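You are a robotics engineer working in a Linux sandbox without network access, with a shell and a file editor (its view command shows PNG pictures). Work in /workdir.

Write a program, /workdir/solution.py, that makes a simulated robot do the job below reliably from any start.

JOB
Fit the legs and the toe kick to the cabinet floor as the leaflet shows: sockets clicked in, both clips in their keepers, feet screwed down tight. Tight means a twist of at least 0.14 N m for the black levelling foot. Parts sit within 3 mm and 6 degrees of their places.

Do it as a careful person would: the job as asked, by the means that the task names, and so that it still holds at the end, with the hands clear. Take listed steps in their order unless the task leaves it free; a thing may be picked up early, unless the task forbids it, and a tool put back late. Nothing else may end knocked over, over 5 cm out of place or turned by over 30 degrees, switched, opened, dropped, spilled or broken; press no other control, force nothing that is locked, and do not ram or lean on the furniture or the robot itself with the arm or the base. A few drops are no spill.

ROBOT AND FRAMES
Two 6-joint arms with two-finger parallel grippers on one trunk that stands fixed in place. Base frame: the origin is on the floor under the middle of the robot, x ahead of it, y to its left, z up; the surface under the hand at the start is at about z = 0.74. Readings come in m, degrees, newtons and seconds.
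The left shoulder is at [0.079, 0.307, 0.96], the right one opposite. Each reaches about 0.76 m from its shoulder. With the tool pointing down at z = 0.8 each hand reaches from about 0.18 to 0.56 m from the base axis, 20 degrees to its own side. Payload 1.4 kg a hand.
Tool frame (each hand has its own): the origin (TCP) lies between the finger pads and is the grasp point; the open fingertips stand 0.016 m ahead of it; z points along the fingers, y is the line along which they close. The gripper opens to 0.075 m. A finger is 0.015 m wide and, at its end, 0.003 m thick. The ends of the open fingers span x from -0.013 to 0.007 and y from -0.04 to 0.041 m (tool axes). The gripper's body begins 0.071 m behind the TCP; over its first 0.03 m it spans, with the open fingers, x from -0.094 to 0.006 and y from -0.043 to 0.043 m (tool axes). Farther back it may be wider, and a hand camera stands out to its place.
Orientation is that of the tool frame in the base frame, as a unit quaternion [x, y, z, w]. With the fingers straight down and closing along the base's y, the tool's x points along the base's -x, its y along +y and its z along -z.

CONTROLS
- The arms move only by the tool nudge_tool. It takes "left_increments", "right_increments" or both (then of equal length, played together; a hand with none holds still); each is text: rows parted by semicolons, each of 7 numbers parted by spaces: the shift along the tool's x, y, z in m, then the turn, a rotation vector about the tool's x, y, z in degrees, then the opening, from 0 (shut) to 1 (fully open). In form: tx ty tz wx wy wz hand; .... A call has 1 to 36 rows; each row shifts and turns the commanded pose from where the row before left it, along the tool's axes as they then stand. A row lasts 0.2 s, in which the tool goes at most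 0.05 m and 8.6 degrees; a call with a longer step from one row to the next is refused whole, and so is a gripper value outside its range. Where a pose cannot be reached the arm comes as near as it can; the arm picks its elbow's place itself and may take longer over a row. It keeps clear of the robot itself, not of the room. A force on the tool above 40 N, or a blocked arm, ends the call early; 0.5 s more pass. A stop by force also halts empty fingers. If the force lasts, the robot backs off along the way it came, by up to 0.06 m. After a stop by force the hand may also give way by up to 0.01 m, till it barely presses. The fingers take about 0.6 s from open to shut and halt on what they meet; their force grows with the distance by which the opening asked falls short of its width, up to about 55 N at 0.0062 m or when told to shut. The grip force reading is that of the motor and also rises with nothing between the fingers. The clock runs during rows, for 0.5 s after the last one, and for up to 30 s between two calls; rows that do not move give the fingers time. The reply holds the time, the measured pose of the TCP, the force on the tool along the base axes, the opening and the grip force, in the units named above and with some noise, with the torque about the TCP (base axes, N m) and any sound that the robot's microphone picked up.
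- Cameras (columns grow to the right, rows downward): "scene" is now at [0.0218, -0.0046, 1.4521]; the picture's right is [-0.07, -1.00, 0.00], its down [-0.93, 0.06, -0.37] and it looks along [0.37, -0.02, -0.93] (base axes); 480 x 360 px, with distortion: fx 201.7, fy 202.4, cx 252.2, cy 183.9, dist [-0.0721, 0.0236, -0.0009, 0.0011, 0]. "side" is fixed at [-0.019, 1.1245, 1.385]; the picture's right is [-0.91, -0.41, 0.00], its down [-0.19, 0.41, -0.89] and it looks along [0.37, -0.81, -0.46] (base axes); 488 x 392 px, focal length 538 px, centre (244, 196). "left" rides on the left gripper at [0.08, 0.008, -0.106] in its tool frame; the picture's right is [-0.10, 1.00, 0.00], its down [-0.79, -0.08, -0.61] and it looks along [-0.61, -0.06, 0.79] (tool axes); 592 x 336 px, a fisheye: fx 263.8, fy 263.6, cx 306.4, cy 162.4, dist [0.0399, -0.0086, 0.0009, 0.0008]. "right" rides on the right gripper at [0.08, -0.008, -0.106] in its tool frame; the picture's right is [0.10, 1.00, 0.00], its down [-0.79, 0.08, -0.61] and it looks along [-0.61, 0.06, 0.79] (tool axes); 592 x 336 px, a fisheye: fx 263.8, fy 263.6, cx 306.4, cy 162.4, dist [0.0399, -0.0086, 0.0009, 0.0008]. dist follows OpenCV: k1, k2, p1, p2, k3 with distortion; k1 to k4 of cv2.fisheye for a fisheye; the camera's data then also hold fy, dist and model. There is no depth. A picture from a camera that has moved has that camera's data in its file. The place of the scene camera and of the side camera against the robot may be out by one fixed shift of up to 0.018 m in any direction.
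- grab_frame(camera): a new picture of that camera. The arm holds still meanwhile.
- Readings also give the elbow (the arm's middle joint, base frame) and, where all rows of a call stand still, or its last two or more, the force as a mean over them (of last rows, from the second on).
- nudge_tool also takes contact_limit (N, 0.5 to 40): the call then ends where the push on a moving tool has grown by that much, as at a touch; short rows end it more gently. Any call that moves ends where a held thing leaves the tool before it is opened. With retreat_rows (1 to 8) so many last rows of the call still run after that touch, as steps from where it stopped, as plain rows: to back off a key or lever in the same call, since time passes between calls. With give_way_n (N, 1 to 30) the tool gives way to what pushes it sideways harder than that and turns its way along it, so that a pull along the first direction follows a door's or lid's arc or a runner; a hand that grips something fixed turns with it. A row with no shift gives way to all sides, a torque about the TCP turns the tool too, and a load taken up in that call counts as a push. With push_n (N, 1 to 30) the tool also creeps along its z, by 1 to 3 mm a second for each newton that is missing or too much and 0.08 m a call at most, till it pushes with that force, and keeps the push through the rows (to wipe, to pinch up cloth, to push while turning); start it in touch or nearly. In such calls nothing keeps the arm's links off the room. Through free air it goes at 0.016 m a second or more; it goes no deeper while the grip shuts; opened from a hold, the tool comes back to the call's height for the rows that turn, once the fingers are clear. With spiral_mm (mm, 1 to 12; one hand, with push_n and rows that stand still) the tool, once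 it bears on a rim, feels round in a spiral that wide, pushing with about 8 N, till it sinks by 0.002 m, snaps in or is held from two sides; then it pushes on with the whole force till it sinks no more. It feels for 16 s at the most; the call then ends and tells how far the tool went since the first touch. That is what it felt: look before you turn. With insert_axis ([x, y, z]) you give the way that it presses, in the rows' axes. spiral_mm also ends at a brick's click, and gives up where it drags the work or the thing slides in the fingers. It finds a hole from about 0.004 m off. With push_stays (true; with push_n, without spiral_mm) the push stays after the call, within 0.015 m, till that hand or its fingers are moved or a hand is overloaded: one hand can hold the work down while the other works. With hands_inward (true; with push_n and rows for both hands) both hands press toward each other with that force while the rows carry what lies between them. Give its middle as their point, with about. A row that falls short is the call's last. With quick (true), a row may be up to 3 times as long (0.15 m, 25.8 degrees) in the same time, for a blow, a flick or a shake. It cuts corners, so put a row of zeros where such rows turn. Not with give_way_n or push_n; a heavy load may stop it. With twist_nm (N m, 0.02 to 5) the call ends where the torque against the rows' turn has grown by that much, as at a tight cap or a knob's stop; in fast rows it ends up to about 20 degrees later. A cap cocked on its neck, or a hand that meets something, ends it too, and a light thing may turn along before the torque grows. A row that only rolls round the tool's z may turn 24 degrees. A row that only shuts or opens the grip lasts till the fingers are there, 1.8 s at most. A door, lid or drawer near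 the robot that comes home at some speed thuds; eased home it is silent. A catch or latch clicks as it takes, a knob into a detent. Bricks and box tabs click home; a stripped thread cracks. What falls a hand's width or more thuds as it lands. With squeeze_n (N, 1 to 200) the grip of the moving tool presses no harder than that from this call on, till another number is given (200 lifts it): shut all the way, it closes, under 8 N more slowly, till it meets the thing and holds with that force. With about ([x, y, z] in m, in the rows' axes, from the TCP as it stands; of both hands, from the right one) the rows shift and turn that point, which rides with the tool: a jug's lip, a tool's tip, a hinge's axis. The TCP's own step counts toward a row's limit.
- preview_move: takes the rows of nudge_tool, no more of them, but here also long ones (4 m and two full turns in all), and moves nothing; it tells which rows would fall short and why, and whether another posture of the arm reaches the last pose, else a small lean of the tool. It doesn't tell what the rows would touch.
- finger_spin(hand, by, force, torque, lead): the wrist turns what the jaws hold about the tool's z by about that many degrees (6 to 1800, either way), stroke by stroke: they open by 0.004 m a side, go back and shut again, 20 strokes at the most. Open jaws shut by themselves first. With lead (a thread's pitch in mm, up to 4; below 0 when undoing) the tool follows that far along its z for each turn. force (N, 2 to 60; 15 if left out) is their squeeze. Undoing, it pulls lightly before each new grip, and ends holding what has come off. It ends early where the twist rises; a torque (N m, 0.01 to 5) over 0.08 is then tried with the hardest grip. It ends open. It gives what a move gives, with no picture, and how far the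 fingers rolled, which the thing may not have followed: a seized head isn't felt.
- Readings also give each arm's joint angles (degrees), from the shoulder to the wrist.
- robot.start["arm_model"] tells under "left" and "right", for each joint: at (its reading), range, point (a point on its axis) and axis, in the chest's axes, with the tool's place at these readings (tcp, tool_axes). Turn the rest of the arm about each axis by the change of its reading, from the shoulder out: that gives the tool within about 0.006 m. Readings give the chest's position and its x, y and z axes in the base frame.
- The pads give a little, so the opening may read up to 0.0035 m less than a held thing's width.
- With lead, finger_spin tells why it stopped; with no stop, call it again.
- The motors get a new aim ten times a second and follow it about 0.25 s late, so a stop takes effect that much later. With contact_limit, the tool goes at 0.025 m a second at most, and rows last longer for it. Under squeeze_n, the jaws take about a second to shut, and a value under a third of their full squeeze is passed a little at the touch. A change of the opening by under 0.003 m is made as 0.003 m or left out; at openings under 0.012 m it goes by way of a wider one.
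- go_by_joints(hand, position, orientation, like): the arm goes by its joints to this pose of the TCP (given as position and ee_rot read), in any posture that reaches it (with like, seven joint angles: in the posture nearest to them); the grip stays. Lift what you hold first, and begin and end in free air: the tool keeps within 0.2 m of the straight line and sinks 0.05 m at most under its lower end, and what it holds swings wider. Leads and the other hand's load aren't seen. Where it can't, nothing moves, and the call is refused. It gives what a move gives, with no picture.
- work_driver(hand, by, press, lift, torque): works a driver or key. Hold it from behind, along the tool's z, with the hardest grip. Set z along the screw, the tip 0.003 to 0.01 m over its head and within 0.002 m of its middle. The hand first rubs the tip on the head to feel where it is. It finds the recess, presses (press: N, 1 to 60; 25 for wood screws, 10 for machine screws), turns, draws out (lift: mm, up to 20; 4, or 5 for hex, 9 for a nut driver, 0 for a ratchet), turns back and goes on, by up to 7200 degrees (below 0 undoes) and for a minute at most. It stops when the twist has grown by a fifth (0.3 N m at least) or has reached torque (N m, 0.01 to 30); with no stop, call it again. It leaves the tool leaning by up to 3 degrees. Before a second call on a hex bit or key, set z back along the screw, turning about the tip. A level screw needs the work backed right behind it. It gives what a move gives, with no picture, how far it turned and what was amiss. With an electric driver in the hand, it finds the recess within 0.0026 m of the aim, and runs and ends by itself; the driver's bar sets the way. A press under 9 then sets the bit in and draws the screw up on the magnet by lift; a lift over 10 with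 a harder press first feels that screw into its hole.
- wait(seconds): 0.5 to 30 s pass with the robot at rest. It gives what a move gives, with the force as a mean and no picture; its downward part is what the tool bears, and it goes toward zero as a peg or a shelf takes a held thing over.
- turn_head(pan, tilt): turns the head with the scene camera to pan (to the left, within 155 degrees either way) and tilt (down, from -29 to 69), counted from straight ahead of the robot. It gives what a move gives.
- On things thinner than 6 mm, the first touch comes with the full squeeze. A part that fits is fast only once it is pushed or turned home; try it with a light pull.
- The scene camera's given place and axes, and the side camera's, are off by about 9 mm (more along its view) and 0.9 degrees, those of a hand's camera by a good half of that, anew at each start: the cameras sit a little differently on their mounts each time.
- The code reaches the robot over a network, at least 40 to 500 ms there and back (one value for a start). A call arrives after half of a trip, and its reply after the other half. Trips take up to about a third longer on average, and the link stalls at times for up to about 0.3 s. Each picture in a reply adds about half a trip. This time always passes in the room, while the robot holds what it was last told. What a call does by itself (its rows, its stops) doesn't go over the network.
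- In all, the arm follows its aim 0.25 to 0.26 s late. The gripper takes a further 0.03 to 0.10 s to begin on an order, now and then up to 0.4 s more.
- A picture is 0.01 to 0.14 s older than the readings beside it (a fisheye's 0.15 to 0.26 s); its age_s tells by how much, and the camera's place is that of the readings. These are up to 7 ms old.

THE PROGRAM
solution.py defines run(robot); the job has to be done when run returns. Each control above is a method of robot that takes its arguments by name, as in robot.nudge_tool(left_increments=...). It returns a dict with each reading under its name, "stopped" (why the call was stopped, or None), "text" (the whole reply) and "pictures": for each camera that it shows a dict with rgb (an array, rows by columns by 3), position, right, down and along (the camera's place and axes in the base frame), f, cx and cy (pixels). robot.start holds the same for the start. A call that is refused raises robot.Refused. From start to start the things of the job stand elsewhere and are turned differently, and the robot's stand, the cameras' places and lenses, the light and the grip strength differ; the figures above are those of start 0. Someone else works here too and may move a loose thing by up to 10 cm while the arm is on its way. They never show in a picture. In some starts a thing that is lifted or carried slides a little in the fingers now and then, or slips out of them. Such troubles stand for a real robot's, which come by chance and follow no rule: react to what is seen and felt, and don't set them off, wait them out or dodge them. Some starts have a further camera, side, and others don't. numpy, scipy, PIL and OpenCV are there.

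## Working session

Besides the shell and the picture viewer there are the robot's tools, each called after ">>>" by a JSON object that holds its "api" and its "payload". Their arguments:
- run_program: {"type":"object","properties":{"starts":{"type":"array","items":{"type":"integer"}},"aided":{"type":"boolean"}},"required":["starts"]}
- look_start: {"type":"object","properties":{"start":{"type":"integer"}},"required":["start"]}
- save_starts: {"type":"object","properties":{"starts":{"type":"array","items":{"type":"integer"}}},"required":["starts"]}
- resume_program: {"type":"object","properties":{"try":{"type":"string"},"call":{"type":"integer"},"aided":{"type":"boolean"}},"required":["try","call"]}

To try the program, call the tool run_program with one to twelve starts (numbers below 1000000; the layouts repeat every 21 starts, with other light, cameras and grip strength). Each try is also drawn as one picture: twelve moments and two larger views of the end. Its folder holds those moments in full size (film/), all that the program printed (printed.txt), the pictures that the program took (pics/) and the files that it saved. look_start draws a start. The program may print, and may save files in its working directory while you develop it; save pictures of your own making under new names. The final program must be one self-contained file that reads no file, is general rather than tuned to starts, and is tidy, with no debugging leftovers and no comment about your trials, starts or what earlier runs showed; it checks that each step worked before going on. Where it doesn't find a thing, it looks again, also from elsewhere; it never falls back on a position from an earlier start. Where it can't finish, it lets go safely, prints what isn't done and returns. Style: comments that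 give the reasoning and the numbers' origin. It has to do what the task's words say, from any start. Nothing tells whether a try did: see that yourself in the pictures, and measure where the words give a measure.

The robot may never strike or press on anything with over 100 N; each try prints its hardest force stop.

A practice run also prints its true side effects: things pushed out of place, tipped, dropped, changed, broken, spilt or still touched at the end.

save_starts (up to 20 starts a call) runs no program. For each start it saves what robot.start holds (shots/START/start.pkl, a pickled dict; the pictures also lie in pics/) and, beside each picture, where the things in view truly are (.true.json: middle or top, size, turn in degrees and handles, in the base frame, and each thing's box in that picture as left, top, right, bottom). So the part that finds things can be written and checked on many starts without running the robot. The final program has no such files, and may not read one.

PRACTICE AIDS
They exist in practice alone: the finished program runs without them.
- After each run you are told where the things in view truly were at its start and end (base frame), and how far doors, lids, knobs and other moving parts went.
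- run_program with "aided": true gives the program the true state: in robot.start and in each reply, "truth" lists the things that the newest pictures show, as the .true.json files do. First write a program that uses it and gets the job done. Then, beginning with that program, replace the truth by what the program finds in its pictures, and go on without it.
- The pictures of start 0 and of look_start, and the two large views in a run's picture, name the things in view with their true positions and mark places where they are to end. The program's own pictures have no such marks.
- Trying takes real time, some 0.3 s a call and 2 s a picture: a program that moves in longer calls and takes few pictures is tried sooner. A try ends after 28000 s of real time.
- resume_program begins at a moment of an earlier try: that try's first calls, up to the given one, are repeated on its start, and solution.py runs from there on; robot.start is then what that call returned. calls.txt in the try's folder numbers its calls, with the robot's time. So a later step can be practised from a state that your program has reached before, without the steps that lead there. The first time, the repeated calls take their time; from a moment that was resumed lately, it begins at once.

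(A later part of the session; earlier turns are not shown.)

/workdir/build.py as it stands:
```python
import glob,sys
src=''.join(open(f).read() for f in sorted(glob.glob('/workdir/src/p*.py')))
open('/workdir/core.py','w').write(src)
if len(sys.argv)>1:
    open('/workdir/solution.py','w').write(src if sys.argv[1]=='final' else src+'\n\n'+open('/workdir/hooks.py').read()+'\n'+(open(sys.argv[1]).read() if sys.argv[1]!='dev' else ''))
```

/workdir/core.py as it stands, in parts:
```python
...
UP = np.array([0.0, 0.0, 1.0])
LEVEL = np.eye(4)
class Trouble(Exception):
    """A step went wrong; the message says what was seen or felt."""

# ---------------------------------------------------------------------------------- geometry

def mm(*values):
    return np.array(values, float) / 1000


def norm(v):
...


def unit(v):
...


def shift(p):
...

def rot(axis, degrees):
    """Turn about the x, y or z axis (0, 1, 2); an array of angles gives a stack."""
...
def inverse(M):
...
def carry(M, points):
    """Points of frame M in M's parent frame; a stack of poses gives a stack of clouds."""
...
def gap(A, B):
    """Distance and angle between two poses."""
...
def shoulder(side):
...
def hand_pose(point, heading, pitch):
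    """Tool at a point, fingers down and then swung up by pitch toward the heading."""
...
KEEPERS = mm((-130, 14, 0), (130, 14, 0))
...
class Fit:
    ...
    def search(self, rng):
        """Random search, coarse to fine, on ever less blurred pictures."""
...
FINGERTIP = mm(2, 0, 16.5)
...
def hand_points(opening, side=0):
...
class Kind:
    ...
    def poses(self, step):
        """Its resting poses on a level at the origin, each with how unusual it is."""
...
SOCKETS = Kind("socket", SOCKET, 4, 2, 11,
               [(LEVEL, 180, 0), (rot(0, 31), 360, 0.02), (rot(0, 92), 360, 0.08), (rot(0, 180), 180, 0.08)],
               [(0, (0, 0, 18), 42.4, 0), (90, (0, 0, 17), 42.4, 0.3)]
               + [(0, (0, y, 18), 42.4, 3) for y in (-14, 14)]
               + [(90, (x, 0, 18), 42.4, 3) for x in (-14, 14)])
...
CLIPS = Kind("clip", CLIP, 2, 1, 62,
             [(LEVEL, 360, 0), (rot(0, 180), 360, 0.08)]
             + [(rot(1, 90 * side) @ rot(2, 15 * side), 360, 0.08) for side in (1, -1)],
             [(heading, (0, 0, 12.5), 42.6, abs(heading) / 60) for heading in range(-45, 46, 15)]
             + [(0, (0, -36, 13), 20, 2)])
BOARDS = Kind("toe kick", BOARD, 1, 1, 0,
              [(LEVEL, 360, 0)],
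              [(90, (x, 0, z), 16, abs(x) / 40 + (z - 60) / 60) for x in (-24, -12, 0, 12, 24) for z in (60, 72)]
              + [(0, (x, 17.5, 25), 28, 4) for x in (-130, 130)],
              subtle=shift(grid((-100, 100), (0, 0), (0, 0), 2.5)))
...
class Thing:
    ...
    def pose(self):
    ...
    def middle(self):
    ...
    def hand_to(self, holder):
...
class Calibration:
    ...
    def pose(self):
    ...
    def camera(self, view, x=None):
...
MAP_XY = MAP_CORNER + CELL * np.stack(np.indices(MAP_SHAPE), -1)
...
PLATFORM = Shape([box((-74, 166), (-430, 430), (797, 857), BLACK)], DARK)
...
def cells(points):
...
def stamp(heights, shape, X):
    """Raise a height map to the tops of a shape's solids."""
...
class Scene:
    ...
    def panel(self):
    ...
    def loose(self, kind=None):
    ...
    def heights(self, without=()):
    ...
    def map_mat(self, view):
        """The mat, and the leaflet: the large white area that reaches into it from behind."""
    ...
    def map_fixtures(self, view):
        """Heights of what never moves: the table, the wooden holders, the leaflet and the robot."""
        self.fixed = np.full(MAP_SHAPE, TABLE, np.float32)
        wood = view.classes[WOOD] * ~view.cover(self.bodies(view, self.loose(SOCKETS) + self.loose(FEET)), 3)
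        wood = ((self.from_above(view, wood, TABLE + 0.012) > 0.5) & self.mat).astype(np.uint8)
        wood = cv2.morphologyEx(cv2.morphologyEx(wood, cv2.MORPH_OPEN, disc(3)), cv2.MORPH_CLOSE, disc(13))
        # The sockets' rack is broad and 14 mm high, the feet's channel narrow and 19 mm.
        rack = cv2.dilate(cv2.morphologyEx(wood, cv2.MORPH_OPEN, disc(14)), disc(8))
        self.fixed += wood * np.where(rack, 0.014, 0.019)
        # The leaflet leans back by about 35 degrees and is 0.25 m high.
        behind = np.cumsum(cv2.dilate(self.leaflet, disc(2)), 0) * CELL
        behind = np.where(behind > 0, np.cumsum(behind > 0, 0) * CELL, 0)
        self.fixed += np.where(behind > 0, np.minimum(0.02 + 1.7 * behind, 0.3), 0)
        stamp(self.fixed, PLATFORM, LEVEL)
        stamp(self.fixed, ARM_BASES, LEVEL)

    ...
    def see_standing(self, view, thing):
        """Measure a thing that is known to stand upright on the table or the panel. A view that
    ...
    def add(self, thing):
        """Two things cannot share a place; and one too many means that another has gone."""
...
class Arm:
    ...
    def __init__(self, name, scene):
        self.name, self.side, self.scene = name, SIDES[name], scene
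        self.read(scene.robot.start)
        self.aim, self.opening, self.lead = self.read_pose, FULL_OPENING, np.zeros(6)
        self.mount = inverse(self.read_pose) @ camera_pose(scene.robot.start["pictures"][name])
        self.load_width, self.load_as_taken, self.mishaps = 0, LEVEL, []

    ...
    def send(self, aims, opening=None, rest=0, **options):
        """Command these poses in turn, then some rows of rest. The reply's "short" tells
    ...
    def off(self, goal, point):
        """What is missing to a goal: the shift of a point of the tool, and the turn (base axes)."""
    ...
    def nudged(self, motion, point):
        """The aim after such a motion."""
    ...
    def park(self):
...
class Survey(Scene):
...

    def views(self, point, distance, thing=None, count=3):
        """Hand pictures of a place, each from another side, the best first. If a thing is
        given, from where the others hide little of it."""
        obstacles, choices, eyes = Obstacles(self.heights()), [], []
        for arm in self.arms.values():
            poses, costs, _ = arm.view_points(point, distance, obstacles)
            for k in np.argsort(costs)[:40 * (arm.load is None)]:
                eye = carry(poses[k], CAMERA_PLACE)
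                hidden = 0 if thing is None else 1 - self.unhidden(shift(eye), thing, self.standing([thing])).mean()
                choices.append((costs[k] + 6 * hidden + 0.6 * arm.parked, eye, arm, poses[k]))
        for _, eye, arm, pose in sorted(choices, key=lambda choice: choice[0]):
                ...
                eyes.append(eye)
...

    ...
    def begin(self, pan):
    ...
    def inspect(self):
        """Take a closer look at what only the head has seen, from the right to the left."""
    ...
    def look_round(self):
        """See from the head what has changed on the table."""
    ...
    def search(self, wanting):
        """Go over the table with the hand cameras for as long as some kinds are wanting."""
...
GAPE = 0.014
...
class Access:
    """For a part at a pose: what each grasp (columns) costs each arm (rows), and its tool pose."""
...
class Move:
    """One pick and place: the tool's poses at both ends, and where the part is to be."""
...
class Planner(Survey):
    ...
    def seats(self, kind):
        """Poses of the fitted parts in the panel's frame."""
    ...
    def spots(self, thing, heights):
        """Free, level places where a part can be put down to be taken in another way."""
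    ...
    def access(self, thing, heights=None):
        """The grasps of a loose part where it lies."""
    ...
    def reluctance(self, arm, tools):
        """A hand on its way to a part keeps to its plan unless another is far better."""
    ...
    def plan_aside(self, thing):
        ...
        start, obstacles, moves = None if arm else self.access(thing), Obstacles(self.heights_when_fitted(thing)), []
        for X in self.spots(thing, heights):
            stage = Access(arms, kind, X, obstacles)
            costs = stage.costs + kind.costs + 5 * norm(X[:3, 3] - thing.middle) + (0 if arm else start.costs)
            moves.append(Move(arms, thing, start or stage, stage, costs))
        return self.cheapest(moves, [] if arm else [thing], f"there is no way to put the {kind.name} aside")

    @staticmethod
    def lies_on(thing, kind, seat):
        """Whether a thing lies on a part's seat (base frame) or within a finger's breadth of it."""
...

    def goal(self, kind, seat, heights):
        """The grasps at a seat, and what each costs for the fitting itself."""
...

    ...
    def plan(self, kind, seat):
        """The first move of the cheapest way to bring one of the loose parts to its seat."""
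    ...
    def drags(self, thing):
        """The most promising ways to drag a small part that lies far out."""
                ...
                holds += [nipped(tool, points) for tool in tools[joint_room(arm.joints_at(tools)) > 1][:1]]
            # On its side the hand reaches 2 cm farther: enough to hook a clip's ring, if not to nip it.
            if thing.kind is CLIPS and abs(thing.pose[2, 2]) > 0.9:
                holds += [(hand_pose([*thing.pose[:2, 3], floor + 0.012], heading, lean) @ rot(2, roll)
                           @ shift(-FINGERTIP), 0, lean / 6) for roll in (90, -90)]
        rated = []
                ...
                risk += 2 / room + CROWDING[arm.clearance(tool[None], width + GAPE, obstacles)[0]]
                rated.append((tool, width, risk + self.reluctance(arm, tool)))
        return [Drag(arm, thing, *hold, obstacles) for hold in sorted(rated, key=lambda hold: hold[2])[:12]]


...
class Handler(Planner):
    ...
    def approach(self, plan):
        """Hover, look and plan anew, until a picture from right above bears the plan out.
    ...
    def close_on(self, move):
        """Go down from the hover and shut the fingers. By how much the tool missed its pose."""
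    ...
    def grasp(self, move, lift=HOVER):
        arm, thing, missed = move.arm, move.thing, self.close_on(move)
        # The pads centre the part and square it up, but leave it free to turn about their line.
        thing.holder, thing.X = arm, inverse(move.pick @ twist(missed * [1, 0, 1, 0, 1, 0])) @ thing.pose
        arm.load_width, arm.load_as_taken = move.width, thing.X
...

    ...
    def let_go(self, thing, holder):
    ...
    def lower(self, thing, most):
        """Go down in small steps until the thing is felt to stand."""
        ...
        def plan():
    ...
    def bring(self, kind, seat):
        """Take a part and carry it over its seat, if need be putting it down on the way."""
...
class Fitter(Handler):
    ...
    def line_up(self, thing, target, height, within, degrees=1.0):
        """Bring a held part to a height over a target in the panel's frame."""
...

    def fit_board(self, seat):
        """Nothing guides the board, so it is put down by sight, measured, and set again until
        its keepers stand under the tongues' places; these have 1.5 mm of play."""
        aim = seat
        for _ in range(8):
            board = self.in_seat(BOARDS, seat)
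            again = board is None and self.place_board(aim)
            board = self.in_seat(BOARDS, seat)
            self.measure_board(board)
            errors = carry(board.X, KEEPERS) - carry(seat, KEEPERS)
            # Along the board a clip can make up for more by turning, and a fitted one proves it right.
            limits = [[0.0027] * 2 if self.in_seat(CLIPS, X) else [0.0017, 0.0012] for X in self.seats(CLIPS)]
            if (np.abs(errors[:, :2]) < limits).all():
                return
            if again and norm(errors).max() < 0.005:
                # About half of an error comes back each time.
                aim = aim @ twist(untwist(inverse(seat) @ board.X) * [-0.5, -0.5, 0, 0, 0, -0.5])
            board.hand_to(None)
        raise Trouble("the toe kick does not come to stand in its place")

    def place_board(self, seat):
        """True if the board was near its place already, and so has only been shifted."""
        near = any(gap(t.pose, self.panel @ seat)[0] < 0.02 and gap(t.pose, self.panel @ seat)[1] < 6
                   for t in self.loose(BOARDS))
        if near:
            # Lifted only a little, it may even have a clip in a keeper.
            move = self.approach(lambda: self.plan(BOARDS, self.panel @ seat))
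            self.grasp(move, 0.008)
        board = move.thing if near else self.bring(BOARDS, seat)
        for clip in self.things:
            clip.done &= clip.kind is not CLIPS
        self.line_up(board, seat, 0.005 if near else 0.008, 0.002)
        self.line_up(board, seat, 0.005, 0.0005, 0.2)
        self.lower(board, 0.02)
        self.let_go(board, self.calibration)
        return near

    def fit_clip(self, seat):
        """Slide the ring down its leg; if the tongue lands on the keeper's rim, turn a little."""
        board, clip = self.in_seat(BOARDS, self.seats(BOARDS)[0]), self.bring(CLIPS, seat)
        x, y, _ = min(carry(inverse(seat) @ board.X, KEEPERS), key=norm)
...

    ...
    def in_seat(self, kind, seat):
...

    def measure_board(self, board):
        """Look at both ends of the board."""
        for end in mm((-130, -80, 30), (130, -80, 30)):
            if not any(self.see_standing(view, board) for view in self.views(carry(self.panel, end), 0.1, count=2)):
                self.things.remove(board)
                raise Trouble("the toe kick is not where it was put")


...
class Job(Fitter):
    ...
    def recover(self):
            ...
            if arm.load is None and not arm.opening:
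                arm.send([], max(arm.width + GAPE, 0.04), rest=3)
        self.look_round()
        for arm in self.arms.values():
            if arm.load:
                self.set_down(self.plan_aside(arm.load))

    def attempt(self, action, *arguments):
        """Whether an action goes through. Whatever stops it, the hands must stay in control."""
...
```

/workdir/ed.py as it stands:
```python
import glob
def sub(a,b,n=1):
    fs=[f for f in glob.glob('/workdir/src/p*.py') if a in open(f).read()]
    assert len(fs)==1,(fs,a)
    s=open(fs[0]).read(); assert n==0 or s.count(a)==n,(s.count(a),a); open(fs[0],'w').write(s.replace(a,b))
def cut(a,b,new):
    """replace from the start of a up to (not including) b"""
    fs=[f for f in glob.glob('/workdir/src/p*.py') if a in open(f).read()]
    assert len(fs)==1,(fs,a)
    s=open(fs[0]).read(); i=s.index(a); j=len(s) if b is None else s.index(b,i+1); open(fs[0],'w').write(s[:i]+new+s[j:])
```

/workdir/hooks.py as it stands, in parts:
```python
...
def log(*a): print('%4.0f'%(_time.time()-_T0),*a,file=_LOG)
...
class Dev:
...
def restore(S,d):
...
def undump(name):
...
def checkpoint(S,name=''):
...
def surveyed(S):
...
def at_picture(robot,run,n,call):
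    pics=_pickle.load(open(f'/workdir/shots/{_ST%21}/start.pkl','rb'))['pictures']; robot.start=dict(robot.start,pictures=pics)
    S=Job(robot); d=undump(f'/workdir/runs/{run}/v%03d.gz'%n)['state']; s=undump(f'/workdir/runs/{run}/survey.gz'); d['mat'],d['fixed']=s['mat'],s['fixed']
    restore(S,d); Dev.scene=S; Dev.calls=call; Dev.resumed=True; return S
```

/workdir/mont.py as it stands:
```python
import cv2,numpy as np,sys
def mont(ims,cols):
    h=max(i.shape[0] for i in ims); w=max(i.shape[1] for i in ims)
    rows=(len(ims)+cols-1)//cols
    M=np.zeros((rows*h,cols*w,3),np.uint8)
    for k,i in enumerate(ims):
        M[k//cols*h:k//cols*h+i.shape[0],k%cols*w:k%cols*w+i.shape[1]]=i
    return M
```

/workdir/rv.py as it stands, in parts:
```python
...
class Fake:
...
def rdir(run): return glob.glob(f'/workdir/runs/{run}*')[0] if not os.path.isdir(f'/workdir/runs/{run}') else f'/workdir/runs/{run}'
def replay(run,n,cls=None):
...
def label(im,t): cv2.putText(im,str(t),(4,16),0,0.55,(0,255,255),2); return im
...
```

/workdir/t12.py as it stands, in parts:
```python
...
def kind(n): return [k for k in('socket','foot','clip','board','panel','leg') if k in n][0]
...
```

```bash
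cd /workdir; cat > ed9.py <<'EOF'
from ed import *
cut("    def fit_board(self, seat):","    def fit_clip(self, seat):",'''    def fit_board(self, seat):
        """Nothing guides the board, so it is put down by sight, measured, and set again until
        its keepers stand under the tongues' places; these have 1.5 mm of play."""
        for _ in range(6):
            board = self.in_seat(BOARDS, seat) or self.place_board(seat)
            self.measure_board(board)
            # Along the board a clip can make up for more by turning, and a fitted one proves it right.
            limits = [[0.003] * 2 if self.in_seat(CLIPS, X) else [0.0022, 0.0015] for X in self.seats(CLIPS)]
            if (self.keeper_errors(board, seat) < limits).all():
                return
            board.hand_to(None)
        raise Trouble("the toe kick does not come to stand in its place")

    def keeper_errors(self, board, seat):
        """How far each keeper is from its place, along the board and across it."""
        return np.abs(carry(inverse(self.panel) @ board.pose, KEEPERS) - carry(seat, KEEPERS))[:, :2]

    def place_board(self, seat):
        near = any(gap(t.pose, self.panel @ seat)[0] < 0.02 and gap(t.pose, self.panel @ seat)[1] < 6
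                   for t in self.loose(BOARDS))
        if near:
            # Lifted only a little, it may even have a clip in a keeper.
            move = self.approach(lambda: self.plan(BOARDS, self.panel @ seat))
            self.grasp(move, 0.008)
        board = move.thing if near else self.bring(BOARDS, seat)
        for clip in self.things:
            clip.done &= clip.kind is not CLIPS
        self.line_up(board, seat, 0.005 if near else 0.008, 0.002)
        arm, goal = board.holder, self.line_up(board, seat, 0.005, 0.0012, 0.5)
        self.lower(board, 0.02)
        # Each landing is a millimetre off at random. The motors tell by how much, so the board
        # hops until one is good.
        for _ in range(14):
            if (self.keeper_errors(board, seat) < (0.0012, 0.0007)).all():
                break
            aim = arm.nudged(0.6 * arm.off(goal, board.tip) * [1, 1, 0, 0, 0, 1], board.tip)
            arm.send([shift(0.011 * UP) @ arm.aim, *(shift(h * UP) @ aim for h in mm(11, 11, 7, 3, 0))], rest=2)
        self.let_go(board, self.calibration)
        return board

''')
cut("    def measure_board(self, board):","\n\n# ------",'''    def measure_board(self, board):
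        """Look across both ends of the board."""
        for end in carry(self.panel, mm((-150, -85, 30), (150, -85, 30))):
            if not any(self.see_standing(view, board) for view in self.views(end, 0.1, count=2, facing=self.panel[:3, 1])):
                self.things.remove(board)
                raise Trouble("the toe kick is not where it was put")
''')
sub('''    def views(self, point, distance, thing=None, count=3):
        """Hand pictures of a place, each from another side, the best first. If a thing is
        given, from where the others hide little of it."""''','''    def views(self, point, distance, thing=None, count=3, facing=0 * UP):
        """Hand pictures of a place, each from another side, the best first: from where the
        others hide little of a given thing, and along or against a given direction."""''')
sub('''                choices.append((costs[k] + 6 * hidden + 0.6 * arm.parked, eye, arm, poses[k]))''',
'''                askew = norm(np.cross(unit((eye - point) * [1, 1, 0]), facing))
                choices.append((costs[k] + 6 * hidden + 2 * askew + 0.6 * arm.parked, eye, arm, poses[k]))''')
cut("    @staticmethod\n    def lies_on(","    def goal(",'''    def lies_on(self, thing, kind, seat):
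        """Whether a thing lies on a part's seat (base frame) or within a finger's breadth of it."""
        points = carry(thing.pose, thing.kind.points)
        points = points[points[:, 2] > self.panel[2, 3] + 0.005]
        return cKDTree(carry(seat, kind.points)[:, :2]).query(points[:, :2])[0].min(initial=1) < 0.015

''')
sub('''        for X in self.spots(thing, heights):
            stage = Access(arms, kind, X, obstacles)
            costs = stage.costs + kind.costs + 5 * norm(X[:3, 3] - thing.middle) + (0 if arm else start.costs)
            moves.append(Move(arms, thing, start or stage, stage, costs))''',
'''        # The long board may have no other room than that from which it was taken.
        for X in self.spots(thing, heights) + ([arm.load_from] if arm and thing.kind is BOARDS else []):
            stage = Access(arms, kind, X, obstacles)
            effort = 5 * norm(X[:3, 3] - thing.middle) + (norm(stage.tools - arm.pose).max(-1) if arm else start.costs)
            moves.append(Move(arms, thing, start or stage, stage, stage.costs + kind.costs + effort))''')
sub("self.load_width, self.load_as_taken, self.mishaps = 0, LEVEL, []","self.load_width, self.load_as_taken, self.load_from, self.mishaps = 0, LEVEL, LEVEL, []")
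sub("        arm, thing, missed = move.arm, move.thing, self.close_on(move)\n","        arm, thing, missed = move.arm, move.thing, self.close_on(move)\n        arm.load_from = thing.pose\n")
sub('''                arm.send([], max(arm.width + GAPE, 0.04), rest=3)
        self.look_round()
''','''                arm.send([], max(arm.width + GAPE, 0.04), rest=3)
        # With the long board a hand cannot get out of the head's view.
        if all(thing.holder not in self.arms.values() for thing in self.things if thing.kind is BOARDS):
            self.look_round()
''')
sub('''            if thing.kind is CLIPS and abs(thing.pose[2, 2]) > 0.9:
                holds += [(hand_pose([*thing.pose[:2, 3], floor + 0.012], heading, lean) @ rot(2, roll)
                           @ shift(-FINGERTIP), 0, lean / 6) for roll in (90, -90)]''',
'''            if thing.kind in (CLIPS, SOCKETS) and abs(thing.pose[2, 2]) > 0.9:
                holds += [(hand_pose([*thing.pose[:2, 3], points[:, 2].max() - 0.008], heading, lean) @ rot(2, roll)
                           @ shift(-FINGERTIP), 0, 8 + lean / 6) for roll in (90, -90)]''')
sub("enough to hook a clip's ring, if not to nip it.","enough to hook a ring or collar, if not to nip it.")
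sub('''                rated.append((tool, width, risk + self.reluctance(arm, tool)))''','''                rated += [(tool, width, risk + self.reluctance(arm, tool))] * bool(np.isfinite(risk))''')
EOF
python3 ed9.py; python3 build.py; python3 lint.py 130; python3 t53.py
cat > t54.py <<'EOF'
from rv import *
import rv; rv.log=lambda *a:None
S=Job(Fake()); restore(S,undump(rdir('039_start35')+'/survey.gz'))
thing=max(S.loose(CLIPS),key=lambda t:t.middle[0]); print(thing.pose[:3,3],thing.heading)
h=S.heights(); im=cv2.applyColorMap(np.uint8(np.clip((h-0.74)/0.1,0,1)*255),cv2.COLORMAP_JET)
ds=S.drags(thing)
for d in ds[:1]:
    r,c=cells(carry(d.pick,hand_points(GAPE,d.arm.side))); im[r,c]=255
r,c=cells(carry(thing.pose,CLIPS.points)); im[r,c]=(255,0,255)
cv2.imwrite('tmp/a.png',cv2.resize(im[::-1,::-1][50:520,100:750],None,fx=1.6,fy=1.6,interpolation=0))
EOF
python3 t54.py
```

```text
unbound []
unused []
no such attr []
long [] lines 2642
039_start21 socket 0 1.5s
   c41.7 w0 lean56 [-3.2 84.8 36.6  8.3 12.9 96.9] [-100.2   66.1    0. ] tip [-0.1  0.1  9.2] cam85 hover room 13.3
   c41.7 w0 lean56 [  -3.7   84.8   36.5    8.5  -13.1 -101.1] [-100.2   66.1    0. ] tip [-0.1  0.1  9.2] cam71 hover room 13.3
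039_start21 socket 31 1.5s
   c28.8 w24 lean65 [-11.4  90.3  28.5   3.   21.5 -51.4] [-78.3 -16.4   0. ] tip [-16.3  -1.1   8.1] cam17 hover room 12.3
   c29.3 w23 lean65 [-11.7  90.5  27.4   3.9  21.8 -51.2] [-79.9   4.4   0. ] tip [-16.1  -4.6  10.5] cam19 hover room 12.1
039_start21 socket -31 1.4s
   c28.3 w31 lean56 [-3.7 81.6 38.3  9.9 13.1 52. ] [-79.3  90.    0. ] tip [-20.    6.7   3.1] cam29 hover room 13.2
   c29.0 w27 lean56 [  2.6  85.6  31.3  12.7 -11.9  49.8] [-79.3  90.    0. ] tip [-23.4   7.3   4.5] cam45 hover room 11.9
039_start26 socket 0 1.3s
   c29.1 w50 lean59 [ 5.3 87.3 27.4 10.1  5.5 31.8] [-98.2 -69.    0. ] tip [-15.2  -4.3   3.4] cam10 hover room 11.7
   c29.5 w48 lean62 [ 7.3 88.9 26.5  6.2 -3.  26.7] [-77.  -92.1   0. ] tip [-9.2 -2.8  4.1] cam2 hover room 12.1
039_start26 socket 31 1.3s
   c26.7 w24 lean68 [ 13.4  91.4  28.3  -2.1 -23.8  48. ] [-98.4 -68.6   0. ] tip [-17.3   2.5   9.5] cam24 hover room 12.7
   c27.0 w23 lean68 [ 13.6  90.8  29.1  -2.3 -24.   47.9] [-98.4 -68.6   0. ] tip [-18.    4.3  10.8] cam25 hover room 12.8
039_start26 socket -31 1.4s
   c27.1 w44 lean62 [ 6.2 85.1 33.   3.6  5.1 31.1] [-81.6 -57.8   0. ] tip [-10.9   3.8   8.9] cam8 hover room 13.0
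   c27.2 w44 lean62 [ 6.1 86.1 31.7  3.9  5.3 31.2] [-76.6 -92.4   0. ] tip [-10.    2.3   5.7] cam4 hover room 12.8
039_start35 socket 0 1.4s
   c32.9 w51 lean56 [ 14.9  86.2  26.8  12.3 -10.7  18.7] [-79.8   6.    0. ] tip [-22.6   0.6   2.5] cam17 hover room 11.0
   c33.4 w48 lean53 [ 10.4  84.9  27.2  16.   -6.7 -39.1] [-72.1 -34.7   0. ] tip [-23.6   0.2   4. ] cam20 hover room 10.6
039_start35 socket 31 1.6s
   c28.0 w43 lean56 [  9.7  83.8  30.8  10.3  -6.6 -38.5] [-72.2 -34.4   0. ] tip [-15.   -4.3   6.3] cam15 hover room 11.7
   c29.4 w34 lean59 [10.2 80.4 39.9  2.4 13.3 34.1] [-72.2 -34.4   0. ] tip [-18.4  11.2   7. ] cam14 hover room 13.8
039_start35 socket -31 1.5s
   c28.9 w25 lean62 [  2.6  88.2  28.9   3.8  20.8 -52.4] [-72. -35.   0.] tip [-17.6  -8.    9.4] cam25 hover room 12.0
   c29.7 w24 lean65 [  2.5  89.6  29.1  -0.9  21.4 -53.6] [-72. -35.   0.] tip [-12.5  -6.2   8.2] cam17 hover room 12.5
039_start37 socket 0 1.5s
   c25.3 w31 lean56 [-14.9  75.7  50.8   1.    0.8 -41.2] [-118.    21.6    0. ] tip [ -7.9 -20.6   1.4] cam20 hover room 16.7
   c25.4 w43 lean53 [ -4.1  83.1  28.4  22.9 -26.6 -18.1] [-118.    21.6    0. ] tip [-10.9   8.9   7.4] cam24 hover room 9.3
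039_start37 socket 31 1.7s
   c24.0 w23 lean65 [-11.6  74.   63.4 -16.7  19.8  72.4] [-118.    21.9    0. ] tip [1.9 6.8 6.4] cam27 hover room 21.2
   c24.2 w23 lean62 [-11.4  74.5  59.8 -10.4  19.   73.6] [-118.    21.9    0. ] tip [2.7 5.7 4.5] cam32 hover room 19.8
039_start37 socket -31 1.5s
   c25.8 w43 lean50 [-10.5  79.4  36.9  19.9  15.4  62.5] [-119.6   -9.9    0. ] tip [0.4 6.6 7.2] cam47 hover room 11.3
   c25.9 w43 lean47 [-10.9  82.1  29.3  27.8  14.8  63.8] [-118.1   21.4    0. ] tip [-5.1  0.2  7. ] cam54 hover room 9.0
039_start35 clip 0 1.1s
   cinf w0 lean56 [ 8.2 87.7 34.1  2.2  3.5 93.4] [-5.8  8.2  0. ] tip [-10.3   3.1   2. ] cam55 hover room 13.4
   cinf w0 lean53 [ 6.2 89.3 27.8 10.7 11.3 99.8] [-5.8  8.2  0. ] tip [-10.3   3.1   2. ] cam61 hover room 11.6
039_start21 foot 0 1.9s
   c24.8 w47 lean50 [-20.7  80.3  35.7  16.1  -0.3  -2.8] [-75.9  92.9   0. ] tip [ 7.5 -2.8 -3.7] cam18 hover room 11.8
   c24.8 w47 lean53 [-20.7  75.6  45.5   8.   -0.3  -2.7] [-75.9  92.9   0. ] tip [ 7.5 -2.8  4.3] cam18 hover room 14.6
[0.8 0.4 0.7] 72.61584183610366
```

View /workdir/tmp/a.png

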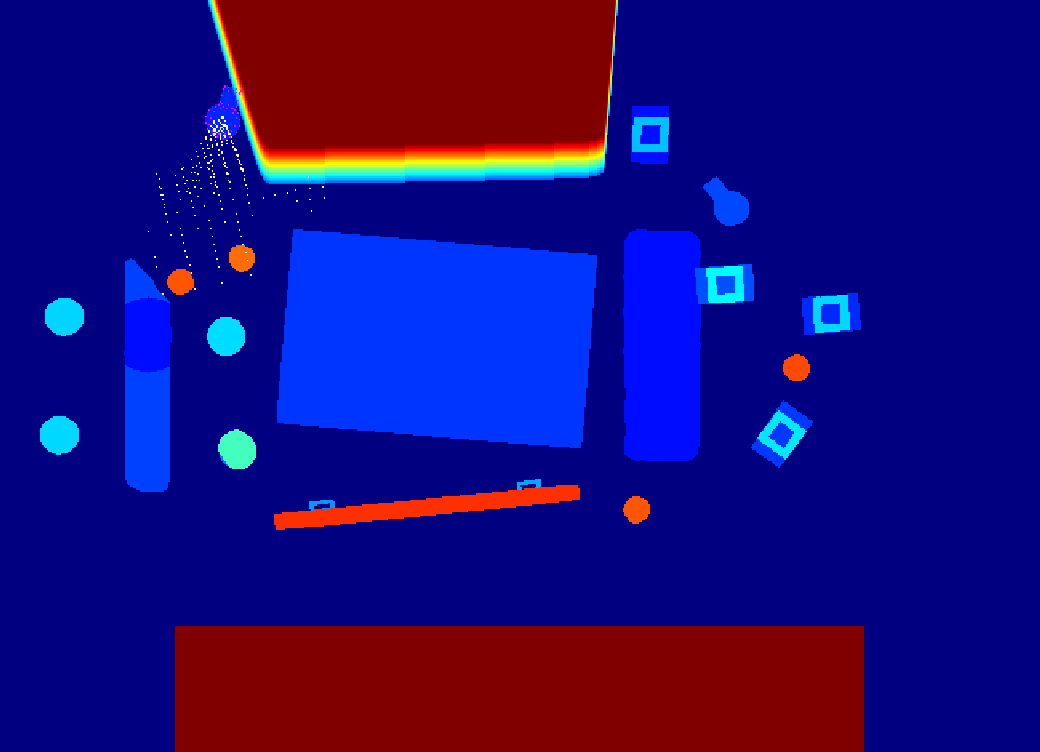

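```bash
cd /workdir; cat > ed10.py <<'EOF'
from ed import *
cut("        # The leaflet leans back by about 35","        stamp(self.fixed, PLATFORM",'''        # The leaflet leans back by about 35 degrees and is 0.25 m high. Only at its foot does
        # the map show it as wide as it is.
        columns = np.flatnonzero(self.leaflet.any(0))
        if len(columns) > 50:
            x, y = MAP_XY[self.leaflet.argmax(0)[columns], columns][len(columns) // 4:-len(columns) // 4].T
            slope, offset = np.polyfit(y, x, 1)
            behind, along = MAP_XY @ [1, -slope] - offset + 0.004, MAP_XY @ [slope, 1]
            foot = along[(self.leaflet > 0) & (behind < 0.04)]
            within = (behind > 0) & (along > foot.min() - 0.004) & (along < foot.max() + 0.004)
            self.fixed += within * np.minimum(0.02 + 1.7 * behind, 0.3)
''')
EOF
python3 ed10.py; python3 build.py; ls -d runs/03[1-9]*/v001.gz | head -40
cat > t55.py <<'EOF'
from rv import *
import rv; rv.log=lambda *a:None
ims=[]; seen=set()
for d in sorted(glob.glob('runs/03[189]_*/v001.gz'))[::-1]:
    run=d.split('/')[1]; L=int(run.split('start')[1])%21
    if L in seen or not os.path.exists(f'runs/{run}/survey.gz'): continue
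    seen.add(L)
    S,v=replay(run,1); restore(S,undump(f'runs/{run}/survey.gz')); old=S.fixed.copy(); v.pose=S.calibration.camera(v); S.map_mat(v); S.map_fixtures(v)
    h=S.heights(); im=cv2.applyColorMap(np.uint8(np.clip((h-0.74)/0.1,0,1)*255),cv2.COLORMAP_JET); im[(S.leaflet>0)&(S.fixed<0.75)]=200
    ims.append((L,label(np.ascontiguousarray(cv2.resize(im[::-1,::-1][70:460,130:720],None,fx=.55,fy=.55,interpolation=cv2.INTER_AREA)),L)))
cv2.imwrite('tmp/a.png',mont([i for _,i in sorted(ims,key=lambda a:a[0])],4))
EOF
python3 t55.py
```

```text
runs/031_start0/v001.gz
runs/031_start1/v001.gz
runs/031_start10/v001.gz
runs/031_start11/v001.gz
runs/031_start12/v001.gz
runs/031_start2/v001.gz
runs/031_start3/v001.gz
runs/031_start4/v001.gz
runs/031_start5/v001.gz
runs/031_start6/v001.gz
runs/031_start7/v001.gz
runs/031_start9/v001.gz
runs/032_start3/v001.gz
runs/038_start13/v001.gz
runs/038_start14/v001.gz
runs/038_start15/v001.gz
runs/038_start16/v001.gz
runs/038_start17/v001.gz
runs/038_start18/v001.gz
runs/038_start19/v001.gz
runs/038_start20/v001.gz
runs/039_start21/v001.gz
runs/039_start26/v001.gz
runs/039_start35/v001.gz
runs/039_start36/v001.gz
runs/039_start37/v001.gz
runs/039_start39/v001.gz
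runs/039_start40/v001.gz
runs/039_start41/v001.gz
```

View /workdir/tmp/a.png

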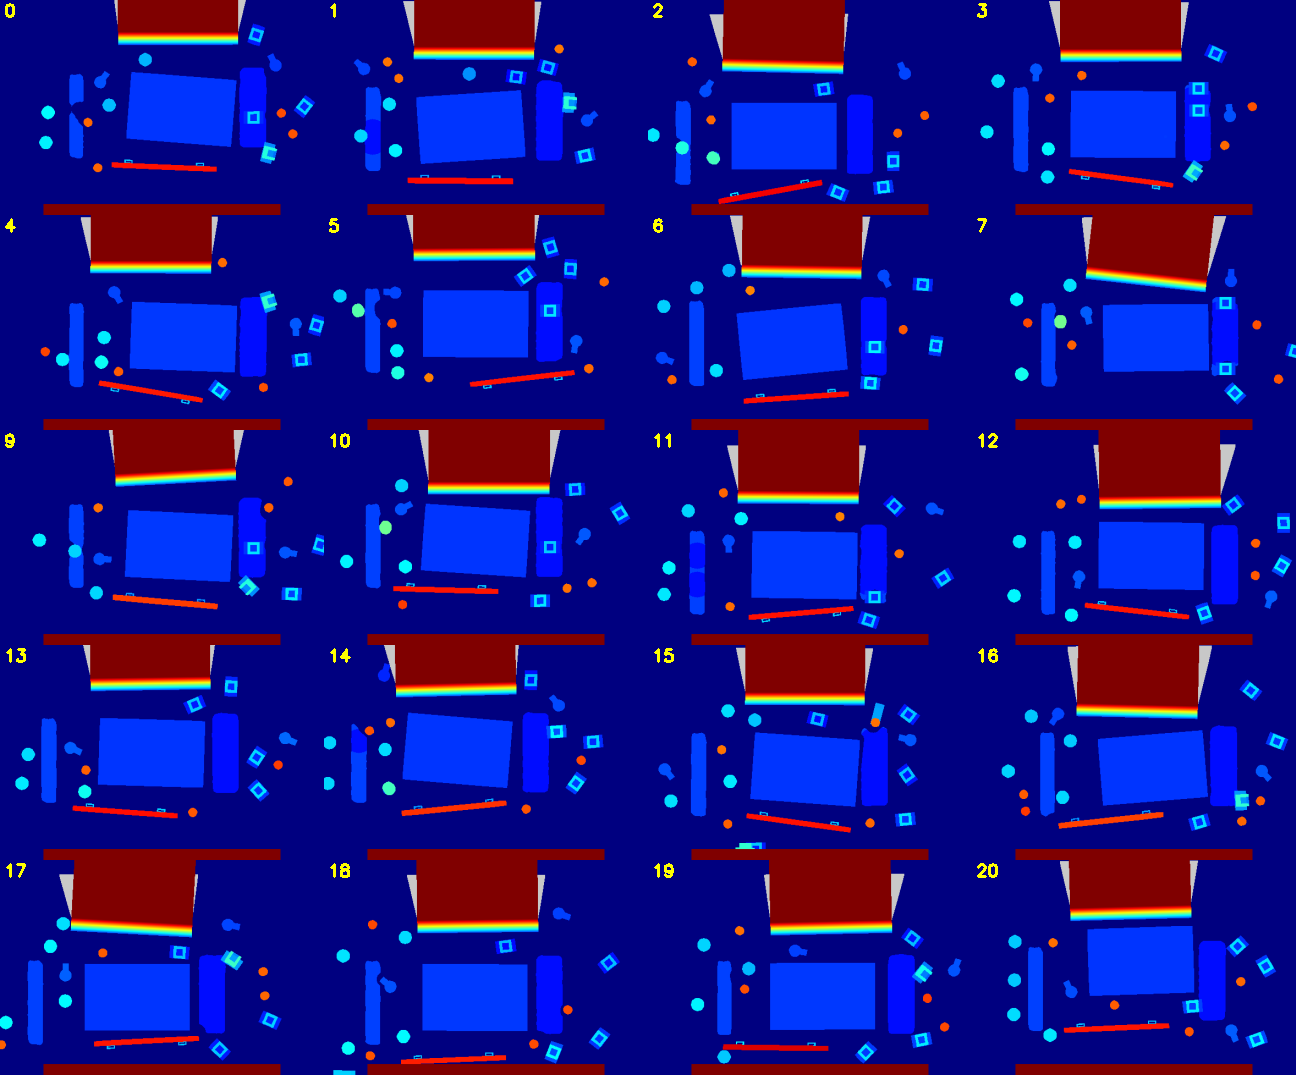

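```bash
cd /workdir; cat > e9.py <<'EOF'
@guarded
def run(robot):
    S=Job(robot); Dev.scene=S; S.begin(0); S.panel_start=S.panel; S.inspect(); S.search(S.missing); surveyed(S)
    for k in range(5):
        far=[t for t in S.loose() if t.kind is not BOARDS and norm((t.middle-shoulder(np.sign(t.middle[1])))[:2])>0.66 and S.access(t).costs.min()>12]
        if not far: break
        checkpoint(S); log('== FAR',[(t.kind.name,np.round(t.middle*1000),S.access(t).costs.min()) for t in far])
        if not S.attempt(S.put_aside,max(far,key=lambda t:t.kind is SOCKETS)): S.attempt(S.recover)
    for a in S.arms.values(): a.park()
EOF
python3 build.py e9.py
```

```text
(no output)
```

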